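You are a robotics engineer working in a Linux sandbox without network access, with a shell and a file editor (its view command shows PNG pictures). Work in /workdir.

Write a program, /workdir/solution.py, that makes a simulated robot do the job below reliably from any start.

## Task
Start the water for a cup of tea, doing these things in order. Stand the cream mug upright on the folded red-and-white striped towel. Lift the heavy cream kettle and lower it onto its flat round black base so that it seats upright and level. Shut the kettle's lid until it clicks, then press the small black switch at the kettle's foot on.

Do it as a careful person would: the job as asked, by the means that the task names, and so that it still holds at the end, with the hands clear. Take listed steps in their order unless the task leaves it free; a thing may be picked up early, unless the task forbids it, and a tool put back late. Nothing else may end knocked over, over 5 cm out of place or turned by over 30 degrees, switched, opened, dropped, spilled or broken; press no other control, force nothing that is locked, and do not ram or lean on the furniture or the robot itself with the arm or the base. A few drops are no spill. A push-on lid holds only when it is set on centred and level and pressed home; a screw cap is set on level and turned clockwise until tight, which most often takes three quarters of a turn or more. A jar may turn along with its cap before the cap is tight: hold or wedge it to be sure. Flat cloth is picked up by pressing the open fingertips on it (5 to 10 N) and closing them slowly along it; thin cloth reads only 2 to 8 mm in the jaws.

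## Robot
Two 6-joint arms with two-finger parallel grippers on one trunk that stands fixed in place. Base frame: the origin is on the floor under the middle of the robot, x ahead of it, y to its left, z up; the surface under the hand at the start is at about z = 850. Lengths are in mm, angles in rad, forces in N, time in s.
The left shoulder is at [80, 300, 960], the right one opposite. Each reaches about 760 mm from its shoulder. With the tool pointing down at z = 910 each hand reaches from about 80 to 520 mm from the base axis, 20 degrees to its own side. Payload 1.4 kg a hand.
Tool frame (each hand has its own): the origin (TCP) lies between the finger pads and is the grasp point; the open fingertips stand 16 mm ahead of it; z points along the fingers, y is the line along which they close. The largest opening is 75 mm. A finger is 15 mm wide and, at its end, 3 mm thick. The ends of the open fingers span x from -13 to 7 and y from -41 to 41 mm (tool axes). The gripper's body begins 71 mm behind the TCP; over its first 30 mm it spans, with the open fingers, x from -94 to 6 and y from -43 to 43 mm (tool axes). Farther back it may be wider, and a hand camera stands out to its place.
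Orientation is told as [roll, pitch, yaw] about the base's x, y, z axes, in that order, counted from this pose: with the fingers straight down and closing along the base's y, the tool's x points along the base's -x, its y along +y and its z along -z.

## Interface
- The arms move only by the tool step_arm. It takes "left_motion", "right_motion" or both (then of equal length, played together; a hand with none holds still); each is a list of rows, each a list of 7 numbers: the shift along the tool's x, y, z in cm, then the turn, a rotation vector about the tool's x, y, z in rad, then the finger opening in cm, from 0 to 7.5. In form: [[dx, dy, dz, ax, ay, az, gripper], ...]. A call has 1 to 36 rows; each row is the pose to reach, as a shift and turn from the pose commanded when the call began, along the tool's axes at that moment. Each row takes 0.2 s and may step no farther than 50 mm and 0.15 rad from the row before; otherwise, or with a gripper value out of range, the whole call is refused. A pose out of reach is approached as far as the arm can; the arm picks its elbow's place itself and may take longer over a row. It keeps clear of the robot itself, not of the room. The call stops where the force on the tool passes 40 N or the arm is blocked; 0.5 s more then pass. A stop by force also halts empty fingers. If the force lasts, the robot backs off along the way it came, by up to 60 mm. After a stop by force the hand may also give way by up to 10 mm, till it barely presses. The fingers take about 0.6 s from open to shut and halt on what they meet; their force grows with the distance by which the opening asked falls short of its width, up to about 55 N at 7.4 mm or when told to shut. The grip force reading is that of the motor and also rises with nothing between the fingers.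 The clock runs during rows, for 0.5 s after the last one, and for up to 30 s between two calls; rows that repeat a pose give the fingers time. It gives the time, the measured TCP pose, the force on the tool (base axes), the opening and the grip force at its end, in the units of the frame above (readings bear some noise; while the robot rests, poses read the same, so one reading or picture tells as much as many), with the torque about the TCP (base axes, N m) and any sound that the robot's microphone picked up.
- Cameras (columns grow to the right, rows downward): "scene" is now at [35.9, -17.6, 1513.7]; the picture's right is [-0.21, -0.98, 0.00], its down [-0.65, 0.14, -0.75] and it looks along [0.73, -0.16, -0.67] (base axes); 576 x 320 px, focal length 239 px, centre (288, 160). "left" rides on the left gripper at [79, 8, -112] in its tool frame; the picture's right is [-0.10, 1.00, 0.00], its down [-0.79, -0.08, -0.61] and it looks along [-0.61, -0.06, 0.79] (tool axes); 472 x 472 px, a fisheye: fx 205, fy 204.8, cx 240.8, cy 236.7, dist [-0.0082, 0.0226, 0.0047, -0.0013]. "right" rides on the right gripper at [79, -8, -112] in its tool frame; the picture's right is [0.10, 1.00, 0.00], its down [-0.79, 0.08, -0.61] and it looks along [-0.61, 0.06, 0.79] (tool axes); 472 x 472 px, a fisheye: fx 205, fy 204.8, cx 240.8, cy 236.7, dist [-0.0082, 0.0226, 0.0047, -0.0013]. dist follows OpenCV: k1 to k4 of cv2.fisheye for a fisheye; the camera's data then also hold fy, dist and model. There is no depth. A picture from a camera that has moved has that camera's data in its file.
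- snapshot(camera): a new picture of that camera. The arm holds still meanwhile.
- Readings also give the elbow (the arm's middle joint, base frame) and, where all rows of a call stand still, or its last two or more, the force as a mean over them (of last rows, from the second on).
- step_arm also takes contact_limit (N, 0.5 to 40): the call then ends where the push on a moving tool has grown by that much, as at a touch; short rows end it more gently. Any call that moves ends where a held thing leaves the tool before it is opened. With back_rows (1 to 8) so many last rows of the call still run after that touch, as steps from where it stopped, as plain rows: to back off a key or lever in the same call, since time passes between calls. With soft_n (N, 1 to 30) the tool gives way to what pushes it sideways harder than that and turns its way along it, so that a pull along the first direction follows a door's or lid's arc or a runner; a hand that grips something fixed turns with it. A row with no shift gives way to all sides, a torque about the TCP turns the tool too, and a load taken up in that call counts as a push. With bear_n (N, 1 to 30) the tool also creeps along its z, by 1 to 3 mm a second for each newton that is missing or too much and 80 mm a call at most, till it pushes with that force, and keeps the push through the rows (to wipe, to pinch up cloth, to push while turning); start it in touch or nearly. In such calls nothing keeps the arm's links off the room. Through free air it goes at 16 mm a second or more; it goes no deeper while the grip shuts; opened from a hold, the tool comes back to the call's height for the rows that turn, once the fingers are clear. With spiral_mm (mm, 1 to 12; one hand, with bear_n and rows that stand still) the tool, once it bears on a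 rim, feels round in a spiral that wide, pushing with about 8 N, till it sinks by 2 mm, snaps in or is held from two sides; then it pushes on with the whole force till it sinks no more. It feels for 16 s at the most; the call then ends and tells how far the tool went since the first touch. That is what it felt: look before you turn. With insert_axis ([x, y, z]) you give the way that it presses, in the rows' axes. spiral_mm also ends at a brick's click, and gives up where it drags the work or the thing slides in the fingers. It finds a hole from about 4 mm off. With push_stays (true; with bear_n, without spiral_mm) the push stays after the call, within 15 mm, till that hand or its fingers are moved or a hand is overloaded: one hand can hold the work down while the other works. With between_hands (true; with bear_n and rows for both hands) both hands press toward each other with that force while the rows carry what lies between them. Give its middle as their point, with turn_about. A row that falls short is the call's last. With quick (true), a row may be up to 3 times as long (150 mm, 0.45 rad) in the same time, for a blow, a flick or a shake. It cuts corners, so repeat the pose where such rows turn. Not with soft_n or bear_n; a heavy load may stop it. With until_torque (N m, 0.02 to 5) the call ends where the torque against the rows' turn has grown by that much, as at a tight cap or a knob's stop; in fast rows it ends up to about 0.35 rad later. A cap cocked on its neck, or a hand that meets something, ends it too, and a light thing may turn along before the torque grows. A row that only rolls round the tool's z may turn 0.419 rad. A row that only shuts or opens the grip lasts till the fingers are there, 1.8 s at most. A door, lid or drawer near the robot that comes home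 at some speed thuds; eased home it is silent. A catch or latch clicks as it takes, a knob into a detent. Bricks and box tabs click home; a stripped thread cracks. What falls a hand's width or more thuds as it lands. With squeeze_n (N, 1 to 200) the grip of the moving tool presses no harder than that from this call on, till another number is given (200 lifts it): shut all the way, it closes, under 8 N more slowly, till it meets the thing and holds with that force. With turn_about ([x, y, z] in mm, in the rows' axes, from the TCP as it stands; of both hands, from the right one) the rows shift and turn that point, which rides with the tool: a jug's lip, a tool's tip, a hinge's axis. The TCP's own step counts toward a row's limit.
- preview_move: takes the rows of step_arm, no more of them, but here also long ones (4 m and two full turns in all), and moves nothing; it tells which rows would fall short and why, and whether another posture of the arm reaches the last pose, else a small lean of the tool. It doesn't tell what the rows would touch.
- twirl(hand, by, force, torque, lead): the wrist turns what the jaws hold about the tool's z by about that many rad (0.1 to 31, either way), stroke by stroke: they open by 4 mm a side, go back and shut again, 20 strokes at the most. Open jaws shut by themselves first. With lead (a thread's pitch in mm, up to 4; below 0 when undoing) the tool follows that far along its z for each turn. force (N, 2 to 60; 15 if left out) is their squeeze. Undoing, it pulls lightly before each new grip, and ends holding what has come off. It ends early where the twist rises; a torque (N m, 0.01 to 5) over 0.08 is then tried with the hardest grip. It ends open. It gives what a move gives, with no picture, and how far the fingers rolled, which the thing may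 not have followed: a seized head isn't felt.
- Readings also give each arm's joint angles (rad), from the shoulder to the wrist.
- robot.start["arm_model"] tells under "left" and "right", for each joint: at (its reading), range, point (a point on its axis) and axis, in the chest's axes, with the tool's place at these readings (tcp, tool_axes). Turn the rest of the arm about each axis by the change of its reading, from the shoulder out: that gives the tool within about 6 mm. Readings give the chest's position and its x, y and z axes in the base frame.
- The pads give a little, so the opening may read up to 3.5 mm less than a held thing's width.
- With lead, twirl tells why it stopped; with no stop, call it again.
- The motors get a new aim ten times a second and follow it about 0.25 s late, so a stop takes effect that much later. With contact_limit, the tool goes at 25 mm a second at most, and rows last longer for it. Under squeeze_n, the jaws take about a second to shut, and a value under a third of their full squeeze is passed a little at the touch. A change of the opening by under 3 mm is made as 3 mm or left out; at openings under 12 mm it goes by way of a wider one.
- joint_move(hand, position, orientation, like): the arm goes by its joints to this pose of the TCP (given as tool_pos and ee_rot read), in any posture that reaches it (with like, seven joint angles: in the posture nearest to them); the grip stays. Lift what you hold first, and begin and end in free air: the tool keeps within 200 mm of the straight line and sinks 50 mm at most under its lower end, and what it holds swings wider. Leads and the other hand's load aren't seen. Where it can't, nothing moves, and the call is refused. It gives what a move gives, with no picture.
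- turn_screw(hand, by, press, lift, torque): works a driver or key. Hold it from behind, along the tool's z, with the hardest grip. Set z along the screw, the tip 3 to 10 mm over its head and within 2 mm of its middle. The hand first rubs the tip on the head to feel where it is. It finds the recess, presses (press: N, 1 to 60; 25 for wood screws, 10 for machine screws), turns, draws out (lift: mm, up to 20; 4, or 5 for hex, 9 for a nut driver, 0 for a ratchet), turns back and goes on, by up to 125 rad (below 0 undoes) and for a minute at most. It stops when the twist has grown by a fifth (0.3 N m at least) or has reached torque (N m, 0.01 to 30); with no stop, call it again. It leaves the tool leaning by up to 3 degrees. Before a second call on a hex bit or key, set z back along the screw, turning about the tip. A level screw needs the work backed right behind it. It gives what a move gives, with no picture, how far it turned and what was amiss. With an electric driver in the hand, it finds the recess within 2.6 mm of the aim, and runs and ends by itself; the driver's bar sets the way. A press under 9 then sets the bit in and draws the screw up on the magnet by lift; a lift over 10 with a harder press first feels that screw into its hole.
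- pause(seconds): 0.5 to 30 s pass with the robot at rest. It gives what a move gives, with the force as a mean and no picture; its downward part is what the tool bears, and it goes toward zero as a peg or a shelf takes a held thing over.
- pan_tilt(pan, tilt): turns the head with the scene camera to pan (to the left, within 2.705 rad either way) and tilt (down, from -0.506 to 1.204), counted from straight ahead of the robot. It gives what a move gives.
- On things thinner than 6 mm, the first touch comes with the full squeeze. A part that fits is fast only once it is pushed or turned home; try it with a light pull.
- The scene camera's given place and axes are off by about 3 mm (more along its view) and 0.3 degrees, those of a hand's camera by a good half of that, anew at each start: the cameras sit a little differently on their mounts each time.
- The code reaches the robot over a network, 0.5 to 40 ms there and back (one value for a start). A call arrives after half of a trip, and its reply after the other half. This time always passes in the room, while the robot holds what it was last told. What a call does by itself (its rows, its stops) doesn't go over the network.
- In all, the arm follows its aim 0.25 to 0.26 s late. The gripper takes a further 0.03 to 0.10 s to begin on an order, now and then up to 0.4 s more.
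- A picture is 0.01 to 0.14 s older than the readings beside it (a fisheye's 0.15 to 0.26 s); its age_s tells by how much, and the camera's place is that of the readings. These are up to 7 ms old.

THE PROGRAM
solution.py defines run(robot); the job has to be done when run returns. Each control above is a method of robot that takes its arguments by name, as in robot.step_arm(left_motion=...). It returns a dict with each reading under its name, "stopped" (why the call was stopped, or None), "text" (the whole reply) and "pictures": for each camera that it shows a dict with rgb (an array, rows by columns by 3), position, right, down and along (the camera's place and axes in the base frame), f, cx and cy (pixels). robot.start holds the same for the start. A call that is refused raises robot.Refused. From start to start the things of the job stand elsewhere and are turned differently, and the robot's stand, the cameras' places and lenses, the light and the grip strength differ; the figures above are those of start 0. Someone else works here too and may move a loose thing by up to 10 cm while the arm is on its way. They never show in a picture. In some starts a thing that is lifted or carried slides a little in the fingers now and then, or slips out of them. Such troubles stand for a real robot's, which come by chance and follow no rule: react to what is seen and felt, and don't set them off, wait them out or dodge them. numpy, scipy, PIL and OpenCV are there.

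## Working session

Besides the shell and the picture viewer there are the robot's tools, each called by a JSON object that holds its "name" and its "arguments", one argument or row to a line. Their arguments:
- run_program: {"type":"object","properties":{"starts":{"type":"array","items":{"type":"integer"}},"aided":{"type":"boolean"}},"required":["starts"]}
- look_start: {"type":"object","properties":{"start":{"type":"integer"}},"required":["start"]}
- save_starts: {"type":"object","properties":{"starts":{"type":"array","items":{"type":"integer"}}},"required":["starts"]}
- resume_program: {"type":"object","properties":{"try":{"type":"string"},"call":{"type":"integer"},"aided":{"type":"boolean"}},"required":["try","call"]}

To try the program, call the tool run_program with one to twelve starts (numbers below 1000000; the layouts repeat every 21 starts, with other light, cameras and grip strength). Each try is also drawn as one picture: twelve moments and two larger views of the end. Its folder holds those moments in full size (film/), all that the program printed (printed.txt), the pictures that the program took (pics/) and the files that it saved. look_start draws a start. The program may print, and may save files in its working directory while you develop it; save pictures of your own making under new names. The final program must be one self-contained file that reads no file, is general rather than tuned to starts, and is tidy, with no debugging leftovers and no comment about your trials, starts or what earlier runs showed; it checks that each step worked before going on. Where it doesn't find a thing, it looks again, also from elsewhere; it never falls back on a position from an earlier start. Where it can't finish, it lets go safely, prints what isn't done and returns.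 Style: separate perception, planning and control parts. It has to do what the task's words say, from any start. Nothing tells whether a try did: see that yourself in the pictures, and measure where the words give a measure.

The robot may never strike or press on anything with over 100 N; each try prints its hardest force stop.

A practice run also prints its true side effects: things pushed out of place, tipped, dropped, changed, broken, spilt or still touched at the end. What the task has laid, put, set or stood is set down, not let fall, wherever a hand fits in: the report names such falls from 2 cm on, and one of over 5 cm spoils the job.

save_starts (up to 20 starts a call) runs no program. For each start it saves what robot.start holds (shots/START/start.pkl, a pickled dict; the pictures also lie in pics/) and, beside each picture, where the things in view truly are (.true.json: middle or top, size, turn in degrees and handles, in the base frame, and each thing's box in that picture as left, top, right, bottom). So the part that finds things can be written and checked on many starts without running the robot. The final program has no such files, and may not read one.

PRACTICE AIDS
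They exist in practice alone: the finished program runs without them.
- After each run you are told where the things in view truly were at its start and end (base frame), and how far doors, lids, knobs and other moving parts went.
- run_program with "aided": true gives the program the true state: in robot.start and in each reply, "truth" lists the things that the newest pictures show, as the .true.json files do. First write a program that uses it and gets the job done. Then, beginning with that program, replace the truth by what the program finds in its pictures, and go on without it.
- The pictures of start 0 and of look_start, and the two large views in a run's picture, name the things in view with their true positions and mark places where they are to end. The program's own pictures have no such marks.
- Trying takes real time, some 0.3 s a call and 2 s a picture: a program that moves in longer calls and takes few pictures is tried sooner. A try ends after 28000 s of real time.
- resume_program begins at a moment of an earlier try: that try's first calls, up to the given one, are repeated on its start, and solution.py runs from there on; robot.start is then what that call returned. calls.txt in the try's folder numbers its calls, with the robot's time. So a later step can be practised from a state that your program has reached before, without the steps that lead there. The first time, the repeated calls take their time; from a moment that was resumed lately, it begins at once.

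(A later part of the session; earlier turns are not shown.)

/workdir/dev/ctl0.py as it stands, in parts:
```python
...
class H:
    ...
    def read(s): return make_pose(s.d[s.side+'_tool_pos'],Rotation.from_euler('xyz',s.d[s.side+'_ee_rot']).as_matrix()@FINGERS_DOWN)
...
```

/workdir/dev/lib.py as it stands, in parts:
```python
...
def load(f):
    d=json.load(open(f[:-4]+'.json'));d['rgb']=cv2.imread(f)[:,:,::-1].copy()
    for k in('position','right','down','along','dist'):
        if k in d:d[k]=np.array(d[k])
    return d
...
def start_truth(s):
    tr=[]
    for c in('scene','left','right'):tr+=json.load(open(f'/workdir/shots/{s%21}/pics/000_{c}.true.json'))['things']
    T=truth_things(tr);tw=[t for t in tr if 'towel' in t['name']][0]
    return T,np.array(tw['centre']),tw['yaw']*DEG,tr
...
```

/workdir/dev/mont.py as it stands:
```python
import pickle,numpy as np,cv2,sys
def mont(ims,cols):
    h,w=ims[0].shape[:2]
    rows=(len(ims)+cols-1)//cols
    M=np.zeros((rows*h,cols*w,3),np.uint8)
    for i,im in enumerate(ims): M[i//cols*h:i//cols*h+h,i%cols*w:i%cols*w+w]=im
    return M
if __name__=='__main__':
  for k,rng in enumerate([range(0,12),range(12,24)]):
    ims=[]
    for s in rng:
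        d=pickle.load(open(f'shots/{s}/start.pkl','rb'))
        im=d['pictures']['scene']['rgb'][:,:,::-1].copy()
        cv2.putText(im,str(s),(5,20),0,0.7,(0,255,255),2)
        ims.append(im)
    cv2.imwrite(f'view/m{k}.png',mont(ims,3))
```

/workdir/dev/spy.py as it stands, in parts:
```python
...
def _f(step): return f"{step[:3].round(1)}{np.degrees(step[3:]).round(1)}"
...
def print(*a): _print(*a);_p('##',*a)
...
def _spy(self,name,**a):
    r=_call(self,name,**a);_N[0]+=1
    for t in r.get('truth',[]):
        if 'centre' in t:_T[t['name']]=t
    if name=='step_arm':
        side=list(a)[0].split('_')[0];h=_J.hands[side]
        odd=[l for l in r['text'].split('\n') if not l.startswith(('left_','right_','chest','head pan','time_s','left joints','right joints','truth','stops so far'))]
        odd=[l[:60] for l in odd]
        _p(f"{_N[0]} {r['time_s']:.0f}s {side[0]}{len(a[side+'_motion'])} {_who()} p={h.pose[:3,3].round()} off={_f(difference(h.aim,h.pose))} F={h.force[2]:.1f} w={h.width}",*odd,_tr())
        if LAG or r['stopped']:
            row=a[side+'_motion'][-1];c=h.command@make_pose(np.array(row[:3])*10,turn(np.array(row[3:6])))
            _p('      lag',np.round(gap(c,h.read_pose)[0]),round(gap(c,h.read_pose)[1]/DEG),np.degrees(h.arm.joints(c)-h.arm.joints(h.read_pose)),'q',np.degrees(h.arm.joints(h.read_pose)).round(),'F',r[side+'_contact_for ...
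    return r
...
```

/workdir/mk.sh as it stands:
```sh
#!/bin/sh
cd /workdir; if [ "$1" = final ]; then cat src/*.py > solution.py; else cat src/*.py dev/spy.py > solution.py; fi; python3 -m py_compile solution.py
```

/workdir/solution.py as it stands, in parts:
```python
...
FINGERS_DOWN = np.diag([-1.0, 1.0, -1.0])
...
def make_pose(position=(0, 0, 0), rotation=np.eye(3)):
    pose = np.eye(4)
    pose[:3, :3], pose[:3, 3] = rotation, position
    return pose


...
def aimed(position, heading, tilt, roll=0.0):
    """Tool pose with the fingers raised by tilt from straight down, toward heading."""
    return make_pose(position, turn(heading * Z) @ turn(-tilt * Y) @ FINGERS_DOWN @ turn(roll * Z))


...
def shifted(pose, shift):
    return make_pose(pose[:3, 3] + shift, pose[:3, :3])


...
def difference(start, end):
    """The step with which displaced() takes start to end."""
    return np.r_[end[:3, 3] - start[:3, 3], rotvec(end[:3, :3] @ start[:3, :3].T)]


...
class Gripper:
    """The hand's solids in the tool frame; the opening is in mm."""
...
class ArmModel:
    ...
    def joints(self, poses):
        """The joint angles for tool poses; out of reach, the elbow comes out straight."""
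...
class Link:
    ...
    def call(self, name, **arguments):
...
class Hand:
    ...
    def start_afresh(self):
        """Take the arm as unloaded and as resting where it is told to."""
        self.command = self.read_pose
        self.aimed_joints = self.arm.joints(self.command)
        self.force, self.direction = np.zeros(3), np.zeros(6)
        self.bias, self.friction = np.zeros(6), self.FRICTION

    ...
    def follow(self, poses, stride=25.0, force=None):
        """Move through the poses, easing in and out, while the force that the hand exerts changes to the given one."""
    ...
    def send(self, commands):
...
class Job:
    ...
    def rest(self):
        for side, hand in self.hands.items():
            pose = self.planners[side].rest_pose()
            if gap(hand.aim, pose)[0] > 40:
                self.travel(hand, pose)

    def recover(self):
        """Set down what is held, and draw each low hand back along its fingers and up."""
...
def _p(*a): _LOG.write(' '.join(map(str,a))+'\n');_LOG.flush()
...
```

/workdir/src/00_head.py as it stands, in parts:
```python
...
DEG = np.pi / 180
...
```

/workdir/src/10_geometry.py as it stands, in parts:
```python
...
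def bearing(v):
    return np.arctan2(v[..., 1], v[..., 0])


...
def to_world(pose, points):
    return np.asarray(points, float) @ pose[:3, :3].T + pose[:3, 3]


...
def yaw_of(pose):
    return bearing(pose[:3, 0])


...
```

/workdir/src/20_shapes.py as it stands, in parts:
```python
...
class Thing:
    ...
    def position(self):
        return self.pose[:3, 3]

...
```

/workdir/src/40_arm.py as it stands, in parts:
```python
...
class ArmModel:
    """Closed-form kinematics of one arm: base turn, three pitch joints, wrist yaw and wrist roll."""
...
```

```bash
cd /workdir && cut -c1-260 runs/013_start4/trace.txt | sed -n 55,125p; cat runs/013_start4/printed.txt | head -30; cut -c1-220 runs/014_start1/trace.txt | grep -A1 -i -E "stop|block" | head
```

```text
55 100s r14 withdraw>abandon>let_go>follow p=[619.  54. 956.] off=[3.2 4.6 5.6][ 2.6 -1.9  0.4] F=0.0 w=48.1 stops so far: 1, the hardest at 40 N m(525,440,867 y115 t0) k(633,203,850 y-78 t0) b(664,-83) t(518,453) 82 0
56 102s r9 withdraw>abandon>let_go>follow p=[ 549.  -10. 1017.] off=[1.2 0.8 0.3][ 3.1 -2.   0.1] F=0.0 w=48.1 stops so far: 1, the hardest at 40 N m(525,440,867 y115 t0) k(633,203,850 y-78 t0) b(664,-83) t(518,453) 82 0
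57 104s r7 recover>withdraw>follow p=[ 496.  -54. 1051.] off=[-0.8 -1.7 -2.2][ 3.  -2.   0.5] F=0.0 w=48.1 stops so far: 1, the hardest at 40 N m(525,440,867 y115 t0) k(633,203,850 y-78 t0) b(664,-83) t(518,453) 82 0
58 107s l14 look_round>rest>travel>follow p=[ 270.  510. 1070.] off=[-2.1 -1.7 -0.1][ 0.3  0.2 -0.1] F=0.0 w=75.0 stops so far: 1, the hardest at 40 N m(525,440,867 y115 t0) k(633,203,850 y-78 t0) b(664,-83) t(518,453) 82 0
59 112s r24 look_round>rest>travel>follow p=[ 274. -515. 1040.] off=[  0.3  -2.1 -29.7][ 2.9 -2.8  0. ] F=0.0 w=48.1 stops so far: 1, the hardest at 40 N m(525,440,867 y115 t0) k(633,203,850 y-78 t0) b(664,-83) t(518,453) 82 0
60   survey base(668,-86,850 y0 t0.0) towel(522,444,850 y15 t0.0) mug(530,443,867 y119 t0.0) kettle(638,203,850 y-78 t0.0) b62/62 m62/68 k155/160 | m(525,440,867 y115 t0) k(633,203,850 y-78 t0) b(664,-83) t(518,453) 82 0
  plan kettle right tilt 76 phi -75 goal [668. -86. 867.] -90
61 120s l17 seat_kettle>watch>travel>follow p=[ 360.  522. 1079.] off=[ 0.2  1.7 -0.7][0.7 0.4 0.3] F=0.0 w=75.0 stops so far: 1, the hardest at 40 N m(525,440,867 y115 t0) k(633,203,850 y-78 t0) b(664,-83) t(518,453) 82 0
62   align left True err [ 6.   0.6 -4.1][-3.7  2.5  1.2] kettle(638,203,850 y-81 t0.0) b62/62 m54/62 k125/133 | m(525,440,867 y115 t0) k(633,203,850 y-78 t0) b(664,-83) t(518,453) 82 0
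63 127s r29 pick_up>approach>travel>follow p=[520.  19. 993.] off=[1.9 2.  1.5][ 3.3 -2.   0.2] F=0.0 w=48.1 stops so far: 1, the hardest at 40 N m(525,440,867 y115 t0) k(633,203,850 y-78 t0) b(664,-83) t(518,453) 82 0
64   align right True err [  8.6 -16.7 -24.2][-4.5  5.1  1.7] kettle(639,203,850 y-79 t0.0) b27/36 m40/60 k124/143 | m(525,440,867 y115 t0) k(633,203,850 y-78 t0) b(664,-83) t(518,453) 82 0
65 130s r12 pick_up>approach>settle>follow p=[614.  60. 959.] off=[ 3.7  5.  12.1][ 3.3 -2.5  0.2] F=0.0 w=48.1 stops so far: 1, the hardest at 40 N m(525,440,867 y115 t0) k(633,203,850 y-78 t0) b(664,-83) t(518,453) 82 0
66 131s r2 pick_up>approach>settle>follow p=[614.  57. 951.] off=[2.9 1.6 4.8][ 1.5 -1.1  0.1] F=0.0 w=48.1 stops so far: 1, the hardest at 40 N m(525,440,867 y115 t0) k(633,203,850 y-78 t0) b(664,-83) t(518,453) 82 0
67 132s r2 pick_up>approach>settle>follow p=[611.  57. 946.] off=[ 0.3  1.4 -0.4][ 0.8 -0.8  0.2] F=0.0 w=48.1 stops so far: 1, the hardest at 40 N m(525,440,867 y115 t0) k(633,203,850 y-78 t0) b(664,-83) t(518,453) 82 0
68   align right True err [  6.4 -15.7 -25.2][-4.3  5.2  1.4] kettle(638,201,850 y-80 t0.0) b19/28 m21/39 k89/108 | m(525,440,867 y115 t0) k(633,203,850 y-78 t0) b(664,-83) t(518,453) 82 0
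69 133s r2 seat_kettle>pick_up>settle>follow p=[608.  55. 944.] off=[ 0.7  1.2 -2.9][ 1.  -0.2  0.2] F=0.0 w=48.1 stops so far: 1, the hardest at 40 N m(525,440,867 y115 t0) k(633,203,850 y-78 t0) b(664,-83) t(518,453) 82 0
70 136s r14 seat_kettle>pick_up>settle>follow p=[676.  88. 960.] off=[ 1.4  2.8 13.4][ 1.4 -1.4  0.6] F=0.0 w=48.1 stops so far: 1, the hardest at 40 N m(525,440,867 y115 t0) k(633,203,850 y-78 t0) b(664,-83) t(518,453) 82 0
71 138s r2 seat_kettle>pick_up>settle>follow p=[676.  87. 949.] off=[1.1 1.8 2.5][ 0.6 -0.6  0.4] F=0.0 w=48.1 stops so far: 1, the hardest at 40 N m(525,440,867 y115 t0) k(633,203,850 y-78 t0) b(664,-83) t(518,453) 82 0
72 138s r2 seat_kettle>pick_up>settle>follow p=[675.  85. 945.] off=[ 0.1 -0.  -1.8][0.1 0.1 0. ] F=0.0 w=48.1 stops so far: 1, the hardest at 40 N m(525,440,867 y115 t0) k(633,203,850 y-78 t0) b(664,-83) t(518,453) 82 0
73   align right True err [  5.1 -15.3 -26.5][-4.4  5.6  1.4] kettle(639,201,850 y-80 t0.0) b10/15 m4/12 k60/69 | m(525,440,867 y115 t0) k(633,203,850 y-78 t0) b(664,-83) t(518,453) 82 0
74 141s r5 seat_kettle>pick_up>set_opening p=[675.  83. 944.] off=[ 1.2 -1.8 -1.2][-1.9 -1.2  0.3] F=0.0 w=20.7 stops so far: 1, the hardest at 40 N m(525,440,867 y115 t0) k(633,201,849 y-78 t1) b(664,-83) t(518,453) 82 0
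75   inhand True kettle(639,200,850 y-80 t0.2) slide [ 0.1 -0.6  0.3][ 0.2  0.1 -0. ] k51/60 | m(525,440,867 y115 t0) k(633,201,849 y-78 t1) b(664,-83) t(518,453) 82 0
76 144s r13 seat_kettle>pick_up>follow p=[676.  82. 953.] off=[ 1.6 -1.1  8.7][ 1.7 -2.6 -0.2] F=11.2 w=20.7 stops so far: 1, the hardest at 40 N m(525,440,867 y115 t0) k(633,201,849 y-77 t1) b(664,-83) t(518,453) 82 0
77 146s r7 seat_kettle>pick_up>follow p=[671.  78. 945.] off=[ -4.1  -5.5 -20. ][-1.  -0.1 -0.4] F=14.0 w=20.7 stops so far: 2, the hardest at 40 N stopped in row 7 (right hand): the arm was blocked; the commanded pose is now the measured one m(525,440,867 y11
## Trouble before the kettle sits on its base: the right arm was stopped: stopped in row 7 (right hand): the arm was blocked; the commanded pose is now the measured one.
78 148s l6 recover>withdraw>follow p=[ 299.  532. 1118.] off=[-2.5 -3.5 -2.5][-0.4  1.3  0.7] F=0.0 w=75.0 stops so far: 2, the hardest at 40 N m(525,440,867 y115 t0) k(626,195,850 y-76 t0) b(664,-83) t(518,453) 82 0
79 149s r2 recover>withdraw>abandon>follow p=[672.  79. 944.] off=[ 0.8 -0.2 -0.5][0.1 0.2 0. ] F=0.0 w=20.5 stops so far: 2, the hardest at 40 N m(525,440,867 y115 t0) k(626,195,850 y-76 t0) b(664,-83) t(518,453) 82 0
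80 151s r5 withdraw>abandon>let_go>set_opening p=[675.  81. 958.] off=[ 4.5  2.7 13.5][ 2.6 -2.4  0.2] F=0.0 w=48.5 stops so far: 2, the hardest at 40 N m(525,440,867 y115 t0) k(626,195,850 y-76 t0) b(664,-83) t(518,453) 82 0
81 154s r13 withdraw>abandon>let_go>follow p=[612.  50. 955.] off=[4.4 0.3 0.7][ 2.  -1.3 -0.3] F=0.0 w=48.5 stops so far: 2, the hardest at 40 N m(525,440,867 y115 t0) k(626,195,850 y-76 t0) b(664,-83) t(518,453) 82 0
82 156s r8 withdraw>abandon>let_go>follow p=[523.   8. 981.] off=[  0.8  -3.5 -10.4][ 0.9 -0.5 -0.2] F=0.0 w=48.5 stops so far: 2, the hardest at 40 N m(525,440,867 y115 t0) k(626,195,850 y-76 t0) b(664,-83) t(518,453) 82 0
83 158s r7 recover>withdraw>follow p=[ 460.  -22. 1011.] off=[ -0.2  -5.3 -13.2][ 1.2 -0.9 -0.1] F=0.0 w=48.5 stops so far: 2, the hardest at 40 N m(525,440,867 y115 t0) k(626,195,850 y-76 t0) b(664,-83) t(518,453) 82 0
84 161s l14 look_round>rest>travel>follow p=[ 269.  508. 1070.] off=[-3.4 -3.9 -0.3][0.2 0.8 0.2] F=0.0 w=75.0 stops so far: 2, the hardest at 40 N m(525,440,867 y115 t0) k(626,195,850 y-76 t0) b(664,-83) t(518,453) 82 0
85 167s r26 look_round>rest>travel>follow p=[ 264. -508. 1026.] off=[ -9.1   4.9 -43.9][ 4.4 -0.2  0.1] F=0.0 w=48.5 stops so far: 2, the hardest at 40 N m(525,440,867 y115 t0) k(626,195,850 y-76 t0) b(664,-83) t(518,453) 82 0
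86   survey base(668,-86,850 y0 t0.0) towel(522,444,850 y15 t0.0) mug(530,443,867 y119 t0.0) kettle(631,195,850 y-76 t0.0) b62/62 m60/68 k155/161 | m(525,440,867 y115 t0) k(626,195,850 y-76 t0) b(664,-83) t(518,453) 82 0
  plan kettle right tilt 76 phi -75 goal [668. -86. 867.] -90
87 174s l17 seat_kettle>watch>travel>follow p=[ 359.  520. 1078.] off=[-1.  -0.4 -1.7][0.5 1.  0.7] F=0.0 w=75.0 stops so far: 2, the hardest at 40 N m(525,440,867 y115 t0) k(626,195,850 y-76 t0) b(664,-83) t(518,453) 82 0
88   align left True err [ 6.1  1.4 -4.7][-3.6  2.1  1.1] kettle(631,195,850 y-79 t0.0) b52/56 m54/62 k115/134 | m(525,440,867 y115 t0) k(626,195,850 y-76 t0) b(664,-83) t(518,453) 82 0
89 181s r28 pick_up>approach>travel>follow p=[519.   4. 987.] off=[ 3.1 -2.  -4.1][ 2.8 -1.3 -0.5] F=0.0 w=48.5 stops so far: 2, the hardest at 40 N m(525,440,867 y115 t0) k(626,195,850 y-76 t0) b(664,-83) t(518,453) 82 0
90   align right True err [  8.3 -16.6 -24.4][-4.5  4.9  1.5] kettle(632,195,850 y-77 t0.0) b25/38 m36/60 k120/142 | m(525,440,867 y115 t0) k(626,195,850 y-76 t0) b(664,-83) t(518,453) 82 0
91 184s r12 pick_up>approach>settle>follow p=[612.  47. 947.] off=[3.1 1.1 0.4][ 1.7 -1.1 -0.1] F=0.0 w=48.5 stops so far: 2, the hardest at 40 N m(525,440,867 y115 t0) k(626,195,850 y-76 t0) b(664,-83) t(518,453) 82 0
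92 185s r2 pick_up>approach>settle>follow p=[612.  48. 949.] off=[3.3 2.2 2.1][ 1.4 -1.2  0. ] F=0.0 w=48.5 stops so far: 2, the hardest at 40 N m(525,440,867 y115 t0) k(626,195,850 y-76 t0) b(664,-83) t(518,453) 82 0
93 186s r2 pick_up>approach>settle>follow p=[609.  47. 947.] off=[0.6 0.6 0.1][ 0.8 -1.1  0. ] F=0.0 w=48.5 stops so far: 2, the hardest at 40 N m(525,440,867 y115 t0) k(626,195,850 y-76 t0) b(664,-83) t(518,453) 82 0
94   align right True err [ 10.4 -16.3 -25.6][-4.3  5.   2.2] kettle(633,195,850 y-77 t0.0) b21/28 m30/46 k93/109 | m(525,440,867 y115 t0) k(626,195,850 y-76 t0) b(664,-83) t(518,453) 82 0
95 187s r2 seat_kettle>pick_up>settle>follow p=[611.  46. 948.] off=[ 1.5 -0.5  1.1][ 0.9 -1.1 -0. ] F=0.0 w=48.5 stops so far: 2, the hardest at 40 N m(525,440,867 y115 t0) k(626,195,850 y-76 t0) b(664,-83) t(518,453) 82 0
96 191s r14 seat_kettle>pick_up>settle>follow p=[678.  83. 963.] off=[ 2.7  1.5 15.9][ 1.6 -2.   0.2] F=0.0 w=48.5 stops so far: 2, the hardest at 40 N m(525,440,867 y115 t0) k(626,195,850 y-76 t0) b(664,-83) t(518,453) 82 0
97 192s r2 seat_kettle>pick_up>settle>follow p=[678.  82. 954.] off=[2.5 0.9 7.4][ 1.  -1.3 -0.3] F=0.0 w=48.5 stops so far: 2, the hardest at 40 N m(525,440,867 y115 t0) k(626,195,850 y-76 t0) b(664,-83) t(518,453) 82 0
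98 192s r2 seat_kettle>pick_up>settle>follow p=[676.  81. 944.] off=[ 0.2 -0.4 -2.2][ 0.1 -0.3  0.2] F=0.0 w=48.5 stops so far: 2, the hardest at 40 N m(525,440,867 y115 t0) k(626,195,850 y-76 t0) b(664,-83) t(518,453) 82 0
99   align right True err [ 10.8 -15.5 -20.8][-3.8  4.5  2.2] kettle(634,194,850 y-77 t0.0) b3/11 m3/4 k58/67 | m(525,440,867 y115 t0) k(626,195,850 y-76 t0) b(664,-83) t(518,453) 82 0
100 194s r5 seat_kettle>pick_up>set_opening p=[676.  80. 950.] off=[ 1.  -1.9 -1.8][-1.8 -1.4  0.4] F=0.0 w=20.7 stops so far: 2, the hardest at 40 N m(525,440,867 y115 t0) k(626,194,849 y-76 t1) b(664,-83) t(518,453) 82 0
101   inhand True kettle(636,196,855 y-74 t1.0) slide [2.  2.  5.1][-1.  -0.3  2.5] k41/60 | m(525,440,867 y115 t0) k(626,194,849 y-76 t1) b(664,-83) t(518,453) 82 0
102 198s r13 seat_kettle>pick_up>follow p=[678.  79. 958.] off=[ 1.6 -1.8  8.6][ 1.5 -2.4 -0.3] F=11.2 w=20.7 stops so far: 2, the hardest at 40 N m(525,440,867 y115 t0) k(626,193,849 y-75 t1) b(664,-83) t(518,453) 82 0
103 200s r6 seat_kettle>pick_up>follow p=[674.  72. 949.] off=[ -2.8  -6.9 -18.3][-2.1  0.1 -0.8] F=14.0 w=20.7 stops so far: 3, the hardest at 40 N stopped in row 6 (right hand): the arm was blocked; the commanded pose is now the measured one m(525,440,867 y1
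## Trouble before the kettle sits on its base: the right arm was stopped: stopped in row 6 (right hand): the arm was blocked; the commanded pose is now the measured one.
104 202s l6 recover>withdraw>follow p=[ 298.  531. 1118.] off=[-3.4 -5.3 -3.5][-0.2  1.8  0.9] F=0.0 w=75.0 stops so far: 3, the hardest at 40 N m(525,440,867 y115 t0) k(622,186,850 y-75 t0) b(664,-83) t(518,453) 82 0
105 203s r2 recover>withdraw>abandon>follow p=[674.  73. 949.] off=[-0.2 -0.1 -0.5][ 0.1  0.1 -0. ] F=0.0 w=20.5 stops so far: 3, the hardest at 40 N m(525,440,867 y115 t0) k(622,186,850 y-75 t0) b(664,-83) t(518,453) 82 0
106 204s r5 withdraw>abandon>let_go>set_opening p=[678.  75. 962.] off=[ 3.4  2.8 12.7][ 3.6 -1.3 -0.2] F=0.0 w=47.6 stops so far: 3, the hardest at 40 N m(525,440,867 y115 t0) k(622,186,850 y-75 t0) b(664,-83) t(518,453) 82 0
107 208s r13 withdraw>abandon>let_go>follow p=[615.  40. 964.] off=[ 3.7 -1.5  6.4][ 3.7 -1.6 -0.8] F=0.0 w=47.6 stops so far: 3, the hardest at 40 N m(525,440,867 y115 t0) k(622,186,850 y-75 t0) b(664,-83) t(518,453) 82 0
108 210s r8 withdraw>abandon>let_go>follow p=[536.  -3. 995.] off=[-0.9 -3.8 -5. ][ 2.5 -0.9 -0.8] F=0.0 w=47.6 stops so far: 3, the hardest at 40 N m(525,440,867 y115 t0) k(622,186,850 y-75 t0) b(664,-83) t(518,453) 82 0
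109 212s r7 recover>withdraw>follow p=[ 477.  -40. 1024.] off=[-2.  -6.8 -9. ][ 2.9 -0.6 -0.7] F=0.0 w=47.6 stops so far: 3, the hardest at 40 N m(525,440,867 y115 t0) k(622,186,850 y-75 t0) b(664,-83) t(518,453) 82 0
110 215s l14 look_round>rest>travel>follow p=[ 267.  506. 1070.] off=[-4.8 -6.2 -0.5][0.1 1.5 0.7] F=0.0 w=75.0 stops so far: 3, the hardest at 40 N m(525,440,867 y115 t0) k(622,186,850 y-75 t0) b(664,-83) t(518,453) 82 0
111 221s r26 look_round>rest>travel>follow p=[ 260. -504. 1020.] off=[-13.4   8.  -50.3][ 5.5 -0.2 -0.8] F=0.0 w=47.6 stops so far: 3, the hardest at 40 N m(525,440,867 y115 t0) k(622,186,850 y-75 t0) b(664,-83) t(518,453) 82 0
112   survey base(668,-86,850 y0 t0.0) towel(522,444,850 y15 t0.0) mug(530,443,867 y119 t0.0) kettle(627,187,850 y-75 t0.0) b62/62 m60/68 k156/161 | m(525,440,867 y115 t0) k(622,186,850 y-75 t0) b(664,-83) t(518,453) 82 0
  plan kettle right tilt 76 phi -75 goal [668. -86. 867.] -90
113 228s l17 seat_kettle>watch>travel>follow p=[ 357.  515. 1077.] off=[-3.  -1.7 -3.1][0.4 1.6 1.1] F=0.0 w=75.0 stops so far: 3, the hardest at 40 N m(525,440,867 y115 t0) k(622,186,850 y-75 t0) b(664,-83) t(518,453) 82 0
114   align left True err [ 5.8  0.7 -4.3][-3.5  1.9  1.2] kettle(627,187,850 y-78 t0.0) b49/51 m55/62 k116/133 | m(525,440,867 y115 t0) k(622,186,850 y-75 t0) b(664,-83) t(518,453) 82 0
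115 235s r28 pick_up>approach>travel>follow p=[517.  -7. 988.] off=[ 1.9 -2.9 -3.3][ 3.7 -1.1 -0.9] F=0.0 w=47.6 stops so far: 3, the hardest at 40 N m(525,440,867 y115 t0) k(622,186,850 y-75 t0) b(664,-83) t(518,453) 82 0
116   align right True err [  8.5 -14.5 -23.3][-4.3  5.2  1.4] kettle(627,188,850 y-75 t0.0) b32/45 m36/60 k118/141 | m(525,440,867 y115 t0) k(622,186,850 y-75 t0) b(664,-83) t(518,453) 82 0
117 239s r13 pick_up>approach>settle>follow p=[610.  39. 949.] off=[1.9 1.  2.6][ 2.7 -0.7 -0.8] F=0.0 w=47.6 stops so far: 3, the hardest at 40 N m(525,440,867 y115 t0) k(622,186,850 y-75 t0) b(664,-83) t(518,453) 82 0
118 240s r2 pick_up>approach>settle>follow p=[610.  38. 950.] off=[2.6 0.1 3.4][ 2.1 -0.8 -0.5] F=0.0 w=47.6 stops so far: 3, the hardest at 40 N m(525,440,867 y115 t0) k(622,186,850 y-75 t0) b(664,-83) t(518,453) 82 0
119 241s r2 pick_up>approach>settle>follow p=[610.  40. 957.] off=[2.1 1.8 9.9][ 2.6 -1.4 -0.3] F=0.0 w=47.6 stops so far: 3, the hardest at 40 N m(525,440,867 y115 t0) k(622,186,850 y-75 t0) b(664,-83) t(518,453) 82 0
120 242s r2 pick_up>approach>settle>follow p=[610.  42. 959.] off=[ 2.2  3.8 12. ][ 2.8 -1.7  0. ] F=0.0 w=47.6 stops so far: 3, the hardest at 40 N m(525,440,867 y115 t0) k(622,186,850 y-75 t0) b(664,-83) t(518,453) 82 0
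Done: the mug stands on the towel.
Trouble before the kettle sits on its base: the right arm was stopped: stopped in row 6 (right hand): the force on the tool passed its limit at 40 N (the readings are from after the stop); the commanded pose is now the measured one.
Trouble before the kettle sits on its base: the right arm was stopped: stopped in row 7 (right hand): the arm was blocked; the commanded pose is now the measured one.
Trouble before the kettle sits on its base: the right arm was stopped: stopped in row 6 (right hand): the arm was blocked; the commanded pose is now the measured one.
Trouble before the kettle sits on its base: the right arm was stopped: stopped in row 7 (right hand): the arm was blocked; the commanded pose is now the measured one.
Trouble before the kettle sits on its base: the right arm was stopped: stopped in row 7 (right hand): the arm was blocked; the commanded pose is now the measured one.
Trouble before the kettle sits on its base: the right arm was stopped: stopped in row 7 (right hand): the arm was blocked; the commanded pose is now the measured one.
Not done: the kettle sits on its base; the lid is shut; the switch is on.
cpu 49s
16 34s r4 follow p=[ 678. -270.  889.] off=[ 3.9  0.5 21.1][-0.1 -2.3  0. ] F=-26.0 w=0.0 stopped in row 4 (right hand): the arm was blocked (hand on  m(530,-67,850 y-176 t0) k(678,198,850 y-163 t0) b(712,-53) t(528,422)
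      lag 247.0 42 [ 0.1 13.9  6.5 21.4  0.5 -0.4] q [ 3. 50. 63. 19. -2. -2.] F [-9.8, -0.7, 1.1] [-0.02, -0.02, -0.01]
## the right arm was stopped: stopped in row 4 (right hand): the arm was blocked (hand on something outside); the commanded pose is now the measured one
17 37s r9 follow p=[ 667. -271.  925.] off=[ -6.2  -0.7 -23.1][ 0.2  4.2 -0. ] F=0.0 w=0.0 m(530,-67,850 y-176 t0) k(678,198,850 y-163 t0) b(712,-53) t(528,422) 82 -0
```

```bash
cd /workdir && cat > dev/t_lay.py <<'EOF'
from lib import *
for s in range(21):
    st=pickle.load(open(f'shots/{s}/start.pkl','rb'));T,tw,ty,_=start_truth(s)
    A=ArmModel(st,'right');L=ArmModel(st,'left');m,k,b=T['mug'],T['kettle'],T['base']
    h=to_world(k.pose,(124,0,114))
    f=lambda p,A:f"{np.hypot(*(p-A.foot)[:2]):.0f}@{bearing(p-A.foot)/DEG:.0f}"
    print(f"{s:2d} t({tw[0]:.0f},{tw[1]:.0f}) m({m.position[0]:.0f},{m.position[1]:.0f}) k({k.position[0]:.0f},{k.position[1]:.0f}) y{yaw_of(k.pose)/DEG:.0f} R:{f(k.position,A)} hR:{f(h,A)} hL:{f(h,L)} b({b.position[0]:.0f},{b.position[1]:.0f}) R:{f(b.position,A)}")
print(A.foot,A.offset,A.upper,A.fore,A.link,A.hub,np.degrees(A.ranges),np.degrees(A.straight))
EOF
cd dev && cd .. && python3 dev/t_lay.py
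```

```text
 0 t(487,132) m(468,-169) k(666,-105) y-85 R:637@18 hR:621@7 hL:813@-41 b(712,-389) R:658@-8
 1 t(528,422) m(530,-67) k(678,198) y-163 R:794@39 hR:681@43 hL:518@-15 b(712,-53) R:697@21
 2 t(527,173) m(467,-126) k(725,-23) y-94 R:721@23 hR:674@13 hL:794@-34 b(625,-341) R:566@-4
 3 t(622,268) m(470,-138) k(708,10) y-176 R:719@26 hR:605@30 hL:604@-30 b(682,-352) R:624@-5
 4 t(518,453) m(450,140) k(643,206) y-83 R:772@41 hR:710@33 hL:636@-20 b(664,-83) R:642@20
 5 t(571,411) m(492,-119) k(616,179) y-72 R:734@41 hR:696@31 hL:641@-22 b(697,-123) R:661@16
 6 t(486,157) m(446,-123) k(630,-69) y-89 R:616@22 hR:583@11 hL:755@-41 b(634,-412) R:585@-11
 7 t(594,156) m(440,-254) k(713,-74) y-101 R:691@19 hR:638@9 hL:801@-38 b(654,-416) R:605@-11
 8 t(496,279) m(444,-138) k(688,11) y-75 R:701@26 hR:687@16 hL:776@-32 b(621,-294) R:561@1
 9 t(512,369) m(510,-179) k(651,119) y-94 R:725@35 hR:653@27 hL:657@-28 b(674,-132) R:637@15
10 t(569,328) m(574,-189) k(744,53) y-161 R:770@27 hR:647@29 hL:635@-27 b(785,-155) R:740@11
11 t(539,422) m(466,113) k(662,158) y-88 R:757@37 hR:693@29 hL:662@-24 b(696,-132) R:658@15
12 t(601,135) m(502,-198) k(687,-84) y-106 R:663@19 hR:601@9 hL:777@-40 b(649,-434) R:604@-13
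13 t(585,334) m(452,-211) k(609,65) y168 R:659@34 hR:579@42 hL:476@-26 b(695,-185) R:645@10
14 t(729,264) m(546,-197) k(677,8) y-177 R:690@26 hR:578@31 hL:577@-31 b(718,-258) R:659@4
15 t(513,164) m(454,-195) k(658,-145) y-93 R:617@15 hR:592@3 hL:820@-44 b(674,-431) R:628@-12
16 t(548,242) m(440,-93) k(637,-7) y-93 R:647@27 hR:595@17 hL:714@-37 b(664,-238) R:607@6
17 t(603,343) m(528,-179) k(681,110) y-133 R:745@33 hR:625@31 hL:606@-28 b(714,-196) R:662@9
18 t(581,342) m(468,87) k(673,102) y-102 R:733@33 hR:650@26 hL:668@-29 b(596,-236) R:540@7
19 t(588,176) m(495,-180) k(690,-46) y-79 R:679@22 hR:667@11 hL:804@-36 b(706,-312) R:646@-1
20 t(577,106) m(497,-278) k(750,-189) y-87 R:699@9 hR:697@-1 hL:927@-41 b(620,-498) R:594@-19
[  60.2 -300.1  960. ] 20.000249998437518 264.0478365751177 252.26236342348022 74.05578996180728 [ -44.1    0.  -166.3] [[-148.   173. ]
 [ -88.   118. ]
 [  21.8  175. ]
 [ -88.    88. ]
 [ -88.    88. ]
 [-118.   118. ]] 13.758669812296377
```

```bash
cd /workdir && python3 - <<'EOF'
s=open('dev/spy.py').read()
s=s.replace("odd=[l for l in r['text'].split('\\n') if not l.startswith(('left_','right_','chest','head pan','time_s','left joints','right joints','truth','stops so far'))]",
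"odd=[l for l in r['text'].split('\\n') if not l.startswith(('left_','right_','chest','head pan','time_s','left joints','right joints','truth')) and 'stops so far' not in l]")
open('dev/spy.py','w').write(s)
EOF
cat > dev/e11.py <<'EOF'
def run(robot):
    global _J,LAG
    _J=J=Job(robot);J.recover();J.rest();h=J.hands['right'];LAG=True
    for x,tilt,steps in((500,50,[8,12,16,18,19,20,21,22,23,24,26]),):
        P=aimed((x,-330,852),0,tilt*DEG)@make_pose(-Gripper.TIP)
        h.opening=0;h.follow([shifted(P,80*Z)]);h.follow([shifted(P,25*Z)],8);h.follow([P],4);h.point=Gripper.TIP
        try:
            for f in steps:h.follow([P],5,-f*Z)
            h.follow([P],5,0*Z)
        except Trouble as t:print(t)
        h.follow([shifted(P,120*Z)],8)
    for k in range(2):
        G=shifted(P,(150+30*k)*Z)
        r=J.link.call('joint_move',hand='right',position=G[:3,3].tolist(),orientation=Rotation.from_matrix(G[:3,:3]@FINGERS_DOWN).as_euler('xyz').tolist())
        print(r['text'][:300]);print(_f(difference(G,h.read_pose)),np.degrees(h.arm.joints(h.read_pose)-h.arm.joints(G)))
        h.start_afresh();h.command=G;h.aimed_joints=h.arm.joints(G)
        h.send([G]*3);print(_f(difference(G,h.read_pose)))
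        h.follow([shifted(G,(60,30,60))]);h.follow([G]);print(_f(difference(G,h.read_pose)))
        h.follow([shifted(G,(-60,-30,-40))]);h.follow([G]);print(_f(difference(G,h.read_pose)))
EOF
./mk.sh && cat dev/e11.py >> solution.py
```

```text
(no output)
```

{"name": "run_program", "arguments": {
  "starts": [1],
  "aided": true
}}

```text
start 1: the program ran to its end; ended at 61 s after 32 calls; force stops 0; side effects: none; picture: runs/015_start1/film.png
truly, at the start (base frame, mm): mug middle [511.0, -68.0, 897.0], turned -176.0 degrees; folded tea towel middle [528.0, 422.0, 858.0], turned -87.0 degrees; kettle middle [648.0, 189.0, 948.0], turned -163.0 degrees; kettle base top [712.0, -53.0, 867.0], turned 3.0 degrees; kettle lid middle [627.0, 182.0, 1106.0], turned to 81.9 degrees (shut 0.0, open 82.0); kettle switch middle [596.0, 274.0, 872.0], turned to -0.0 degrees (shut 0.0, open 14.0); tasting counter fifth bay top drawer middle [562.0, 238.0, 706.0], slid to -0.0 (shut 0.0, open 336.0); wooden spoon middle [536.0, -494.0, 858.0], turned -87.0 degrees; tasting bowl middle [471.0, 665.0, 878.0], turned 3.0 degrees; rice cooker heat dial middle [773.0, 340.0, 902.0], turned to 210.0 degrees (shut 210.0, open 0.0); kettle base middle [712.0, -53.0, 861.0], turned -87.0 degrees; tasting counter fifth bay middle drawer middle [555.0, 237.0, 501.0], slid to 0.0 (shut 0.0, open 336.0); tasting counter sixth door middle [460.0, -362.0, 461.0], turned to 0.0 degrees (shut 0.0, open 92.0)
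truly, at the end (base frame, mm): mug middle [511.0, -68.0, 897.0], turned -176.0 degrees; folded tea towel middle [528.0, 422.0, 858.0], turned -87.0 degrees; kettle middle [648.0, 189.0, 948.0], turned -163.0 degrees; kettle base top [712.0, -53.0, 867.0], turned 3.0 degrees; kettle lid middle [627.0, 182.0, 1106.0], turned to 81.9 degrees (shut 0.0, open 82.0); kettle switch middle [596.0, 274.0, 872.0], turned to -0.0 degrees (shut 0.0, open 14.0); wooden spoon middle [536.0, -494.0, 858.0], turned -87.0 degrees; tasting bowl middle [471.0, 665.0, 878.0], turned 3.0 degrees; kettle base middle [712.0, -53.0, 861.0], turned -87.0 degrees; tasting bowl middle [463.0, 805.0, 878.0], turned 3.0 degrees
truly, parts that move: kettle lid turns from 0 (shut) to 82 (open) degrees: 81.9 at the start, 81.9 to 81.9 on the way, 81.9 at the end; kettle switch turns from 0 (shut) to 14 (open) degrees: -0 at the start, -0 to -0 on the way, -0 at the end; tasting counter fifth bay top drawer slides from 0 (shut) to 336 (open) mm: -0 at the start, -0 to -0 on the way, -0 at the end; rice cooker heat dial turns from 210 (shut) to 0 (open) degrees: 210 at the start, 210 to 210 on the way, 210 at the end; tasting counter fifth bay middle drawer slides from 0 (shut) to 336 (open) mm: 0 at the start, 0 to 0 on the way, 0 at the end; tasting counter sixth door turns from 0 (shut) to 92 (open) degrees: 0 at the start, 0 to 0 on the way, 0 at the end
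time_s: 45.3
left_tool_pos: [272.1, 512.0, 1069.4]
left_ee_rot: [0.002, -0.611, 0.792]
left_contact_force: [1.9, 0.9, 2.7]
left_ft_torque: [0.02, 0.01, 0.04]
left_width: 75.0
left_gripper_force: 0.1
left_joint angles: [-0.784, -0.241, 0.0, 1.751, 1.021, 1.578, 0.007]
left_elbow: [29.9, 270.1, 1216.1
[ 0.4 -0.4 -6.7][ 0.2  0.8 -0.1] [-0.1  0.7  0.3 -0.2  0.1 -0.1]
[ 0.5 -0.2 -6.7][ 0.2  0.8 -0.1]
[-0.5 -0.8 -0.7][0.1 0.2 0.1]
[ 0.9 -0.6 -1.1][ 0.   0.1 -0.3]
time_s: 53.4
left_tool_pos: [272.1, 512.0, 1069.4]
left_ee_rot: [0.002, -0.611, 0.792]
left_contact_force: [2.1, 0.2, 1.6]
left_ft_torque: [-0.03, 0.03, 0.04]
left_width: 75.0
left_gripper_force: 0.0
left_joint angles: [-0.784, -0.241, 0.0, 1.751, 1.021, 1.578, 0.007]
left_elbow: [29.9, 270.1, 1216.
[-0.1 -0.6 -5.4][ 0.   0.6 -0.2] [-0.   0.4  0.5 -0.3 -0.2 -0.1]
[-0.1 -0.6 -5.4][ 0.   0.6 -0.2]
[-0.1  0.5 -0.7][0.1 0.2 0.1]
[-0.   0.  -0.1][ 0.   0.1 -0.2]
```

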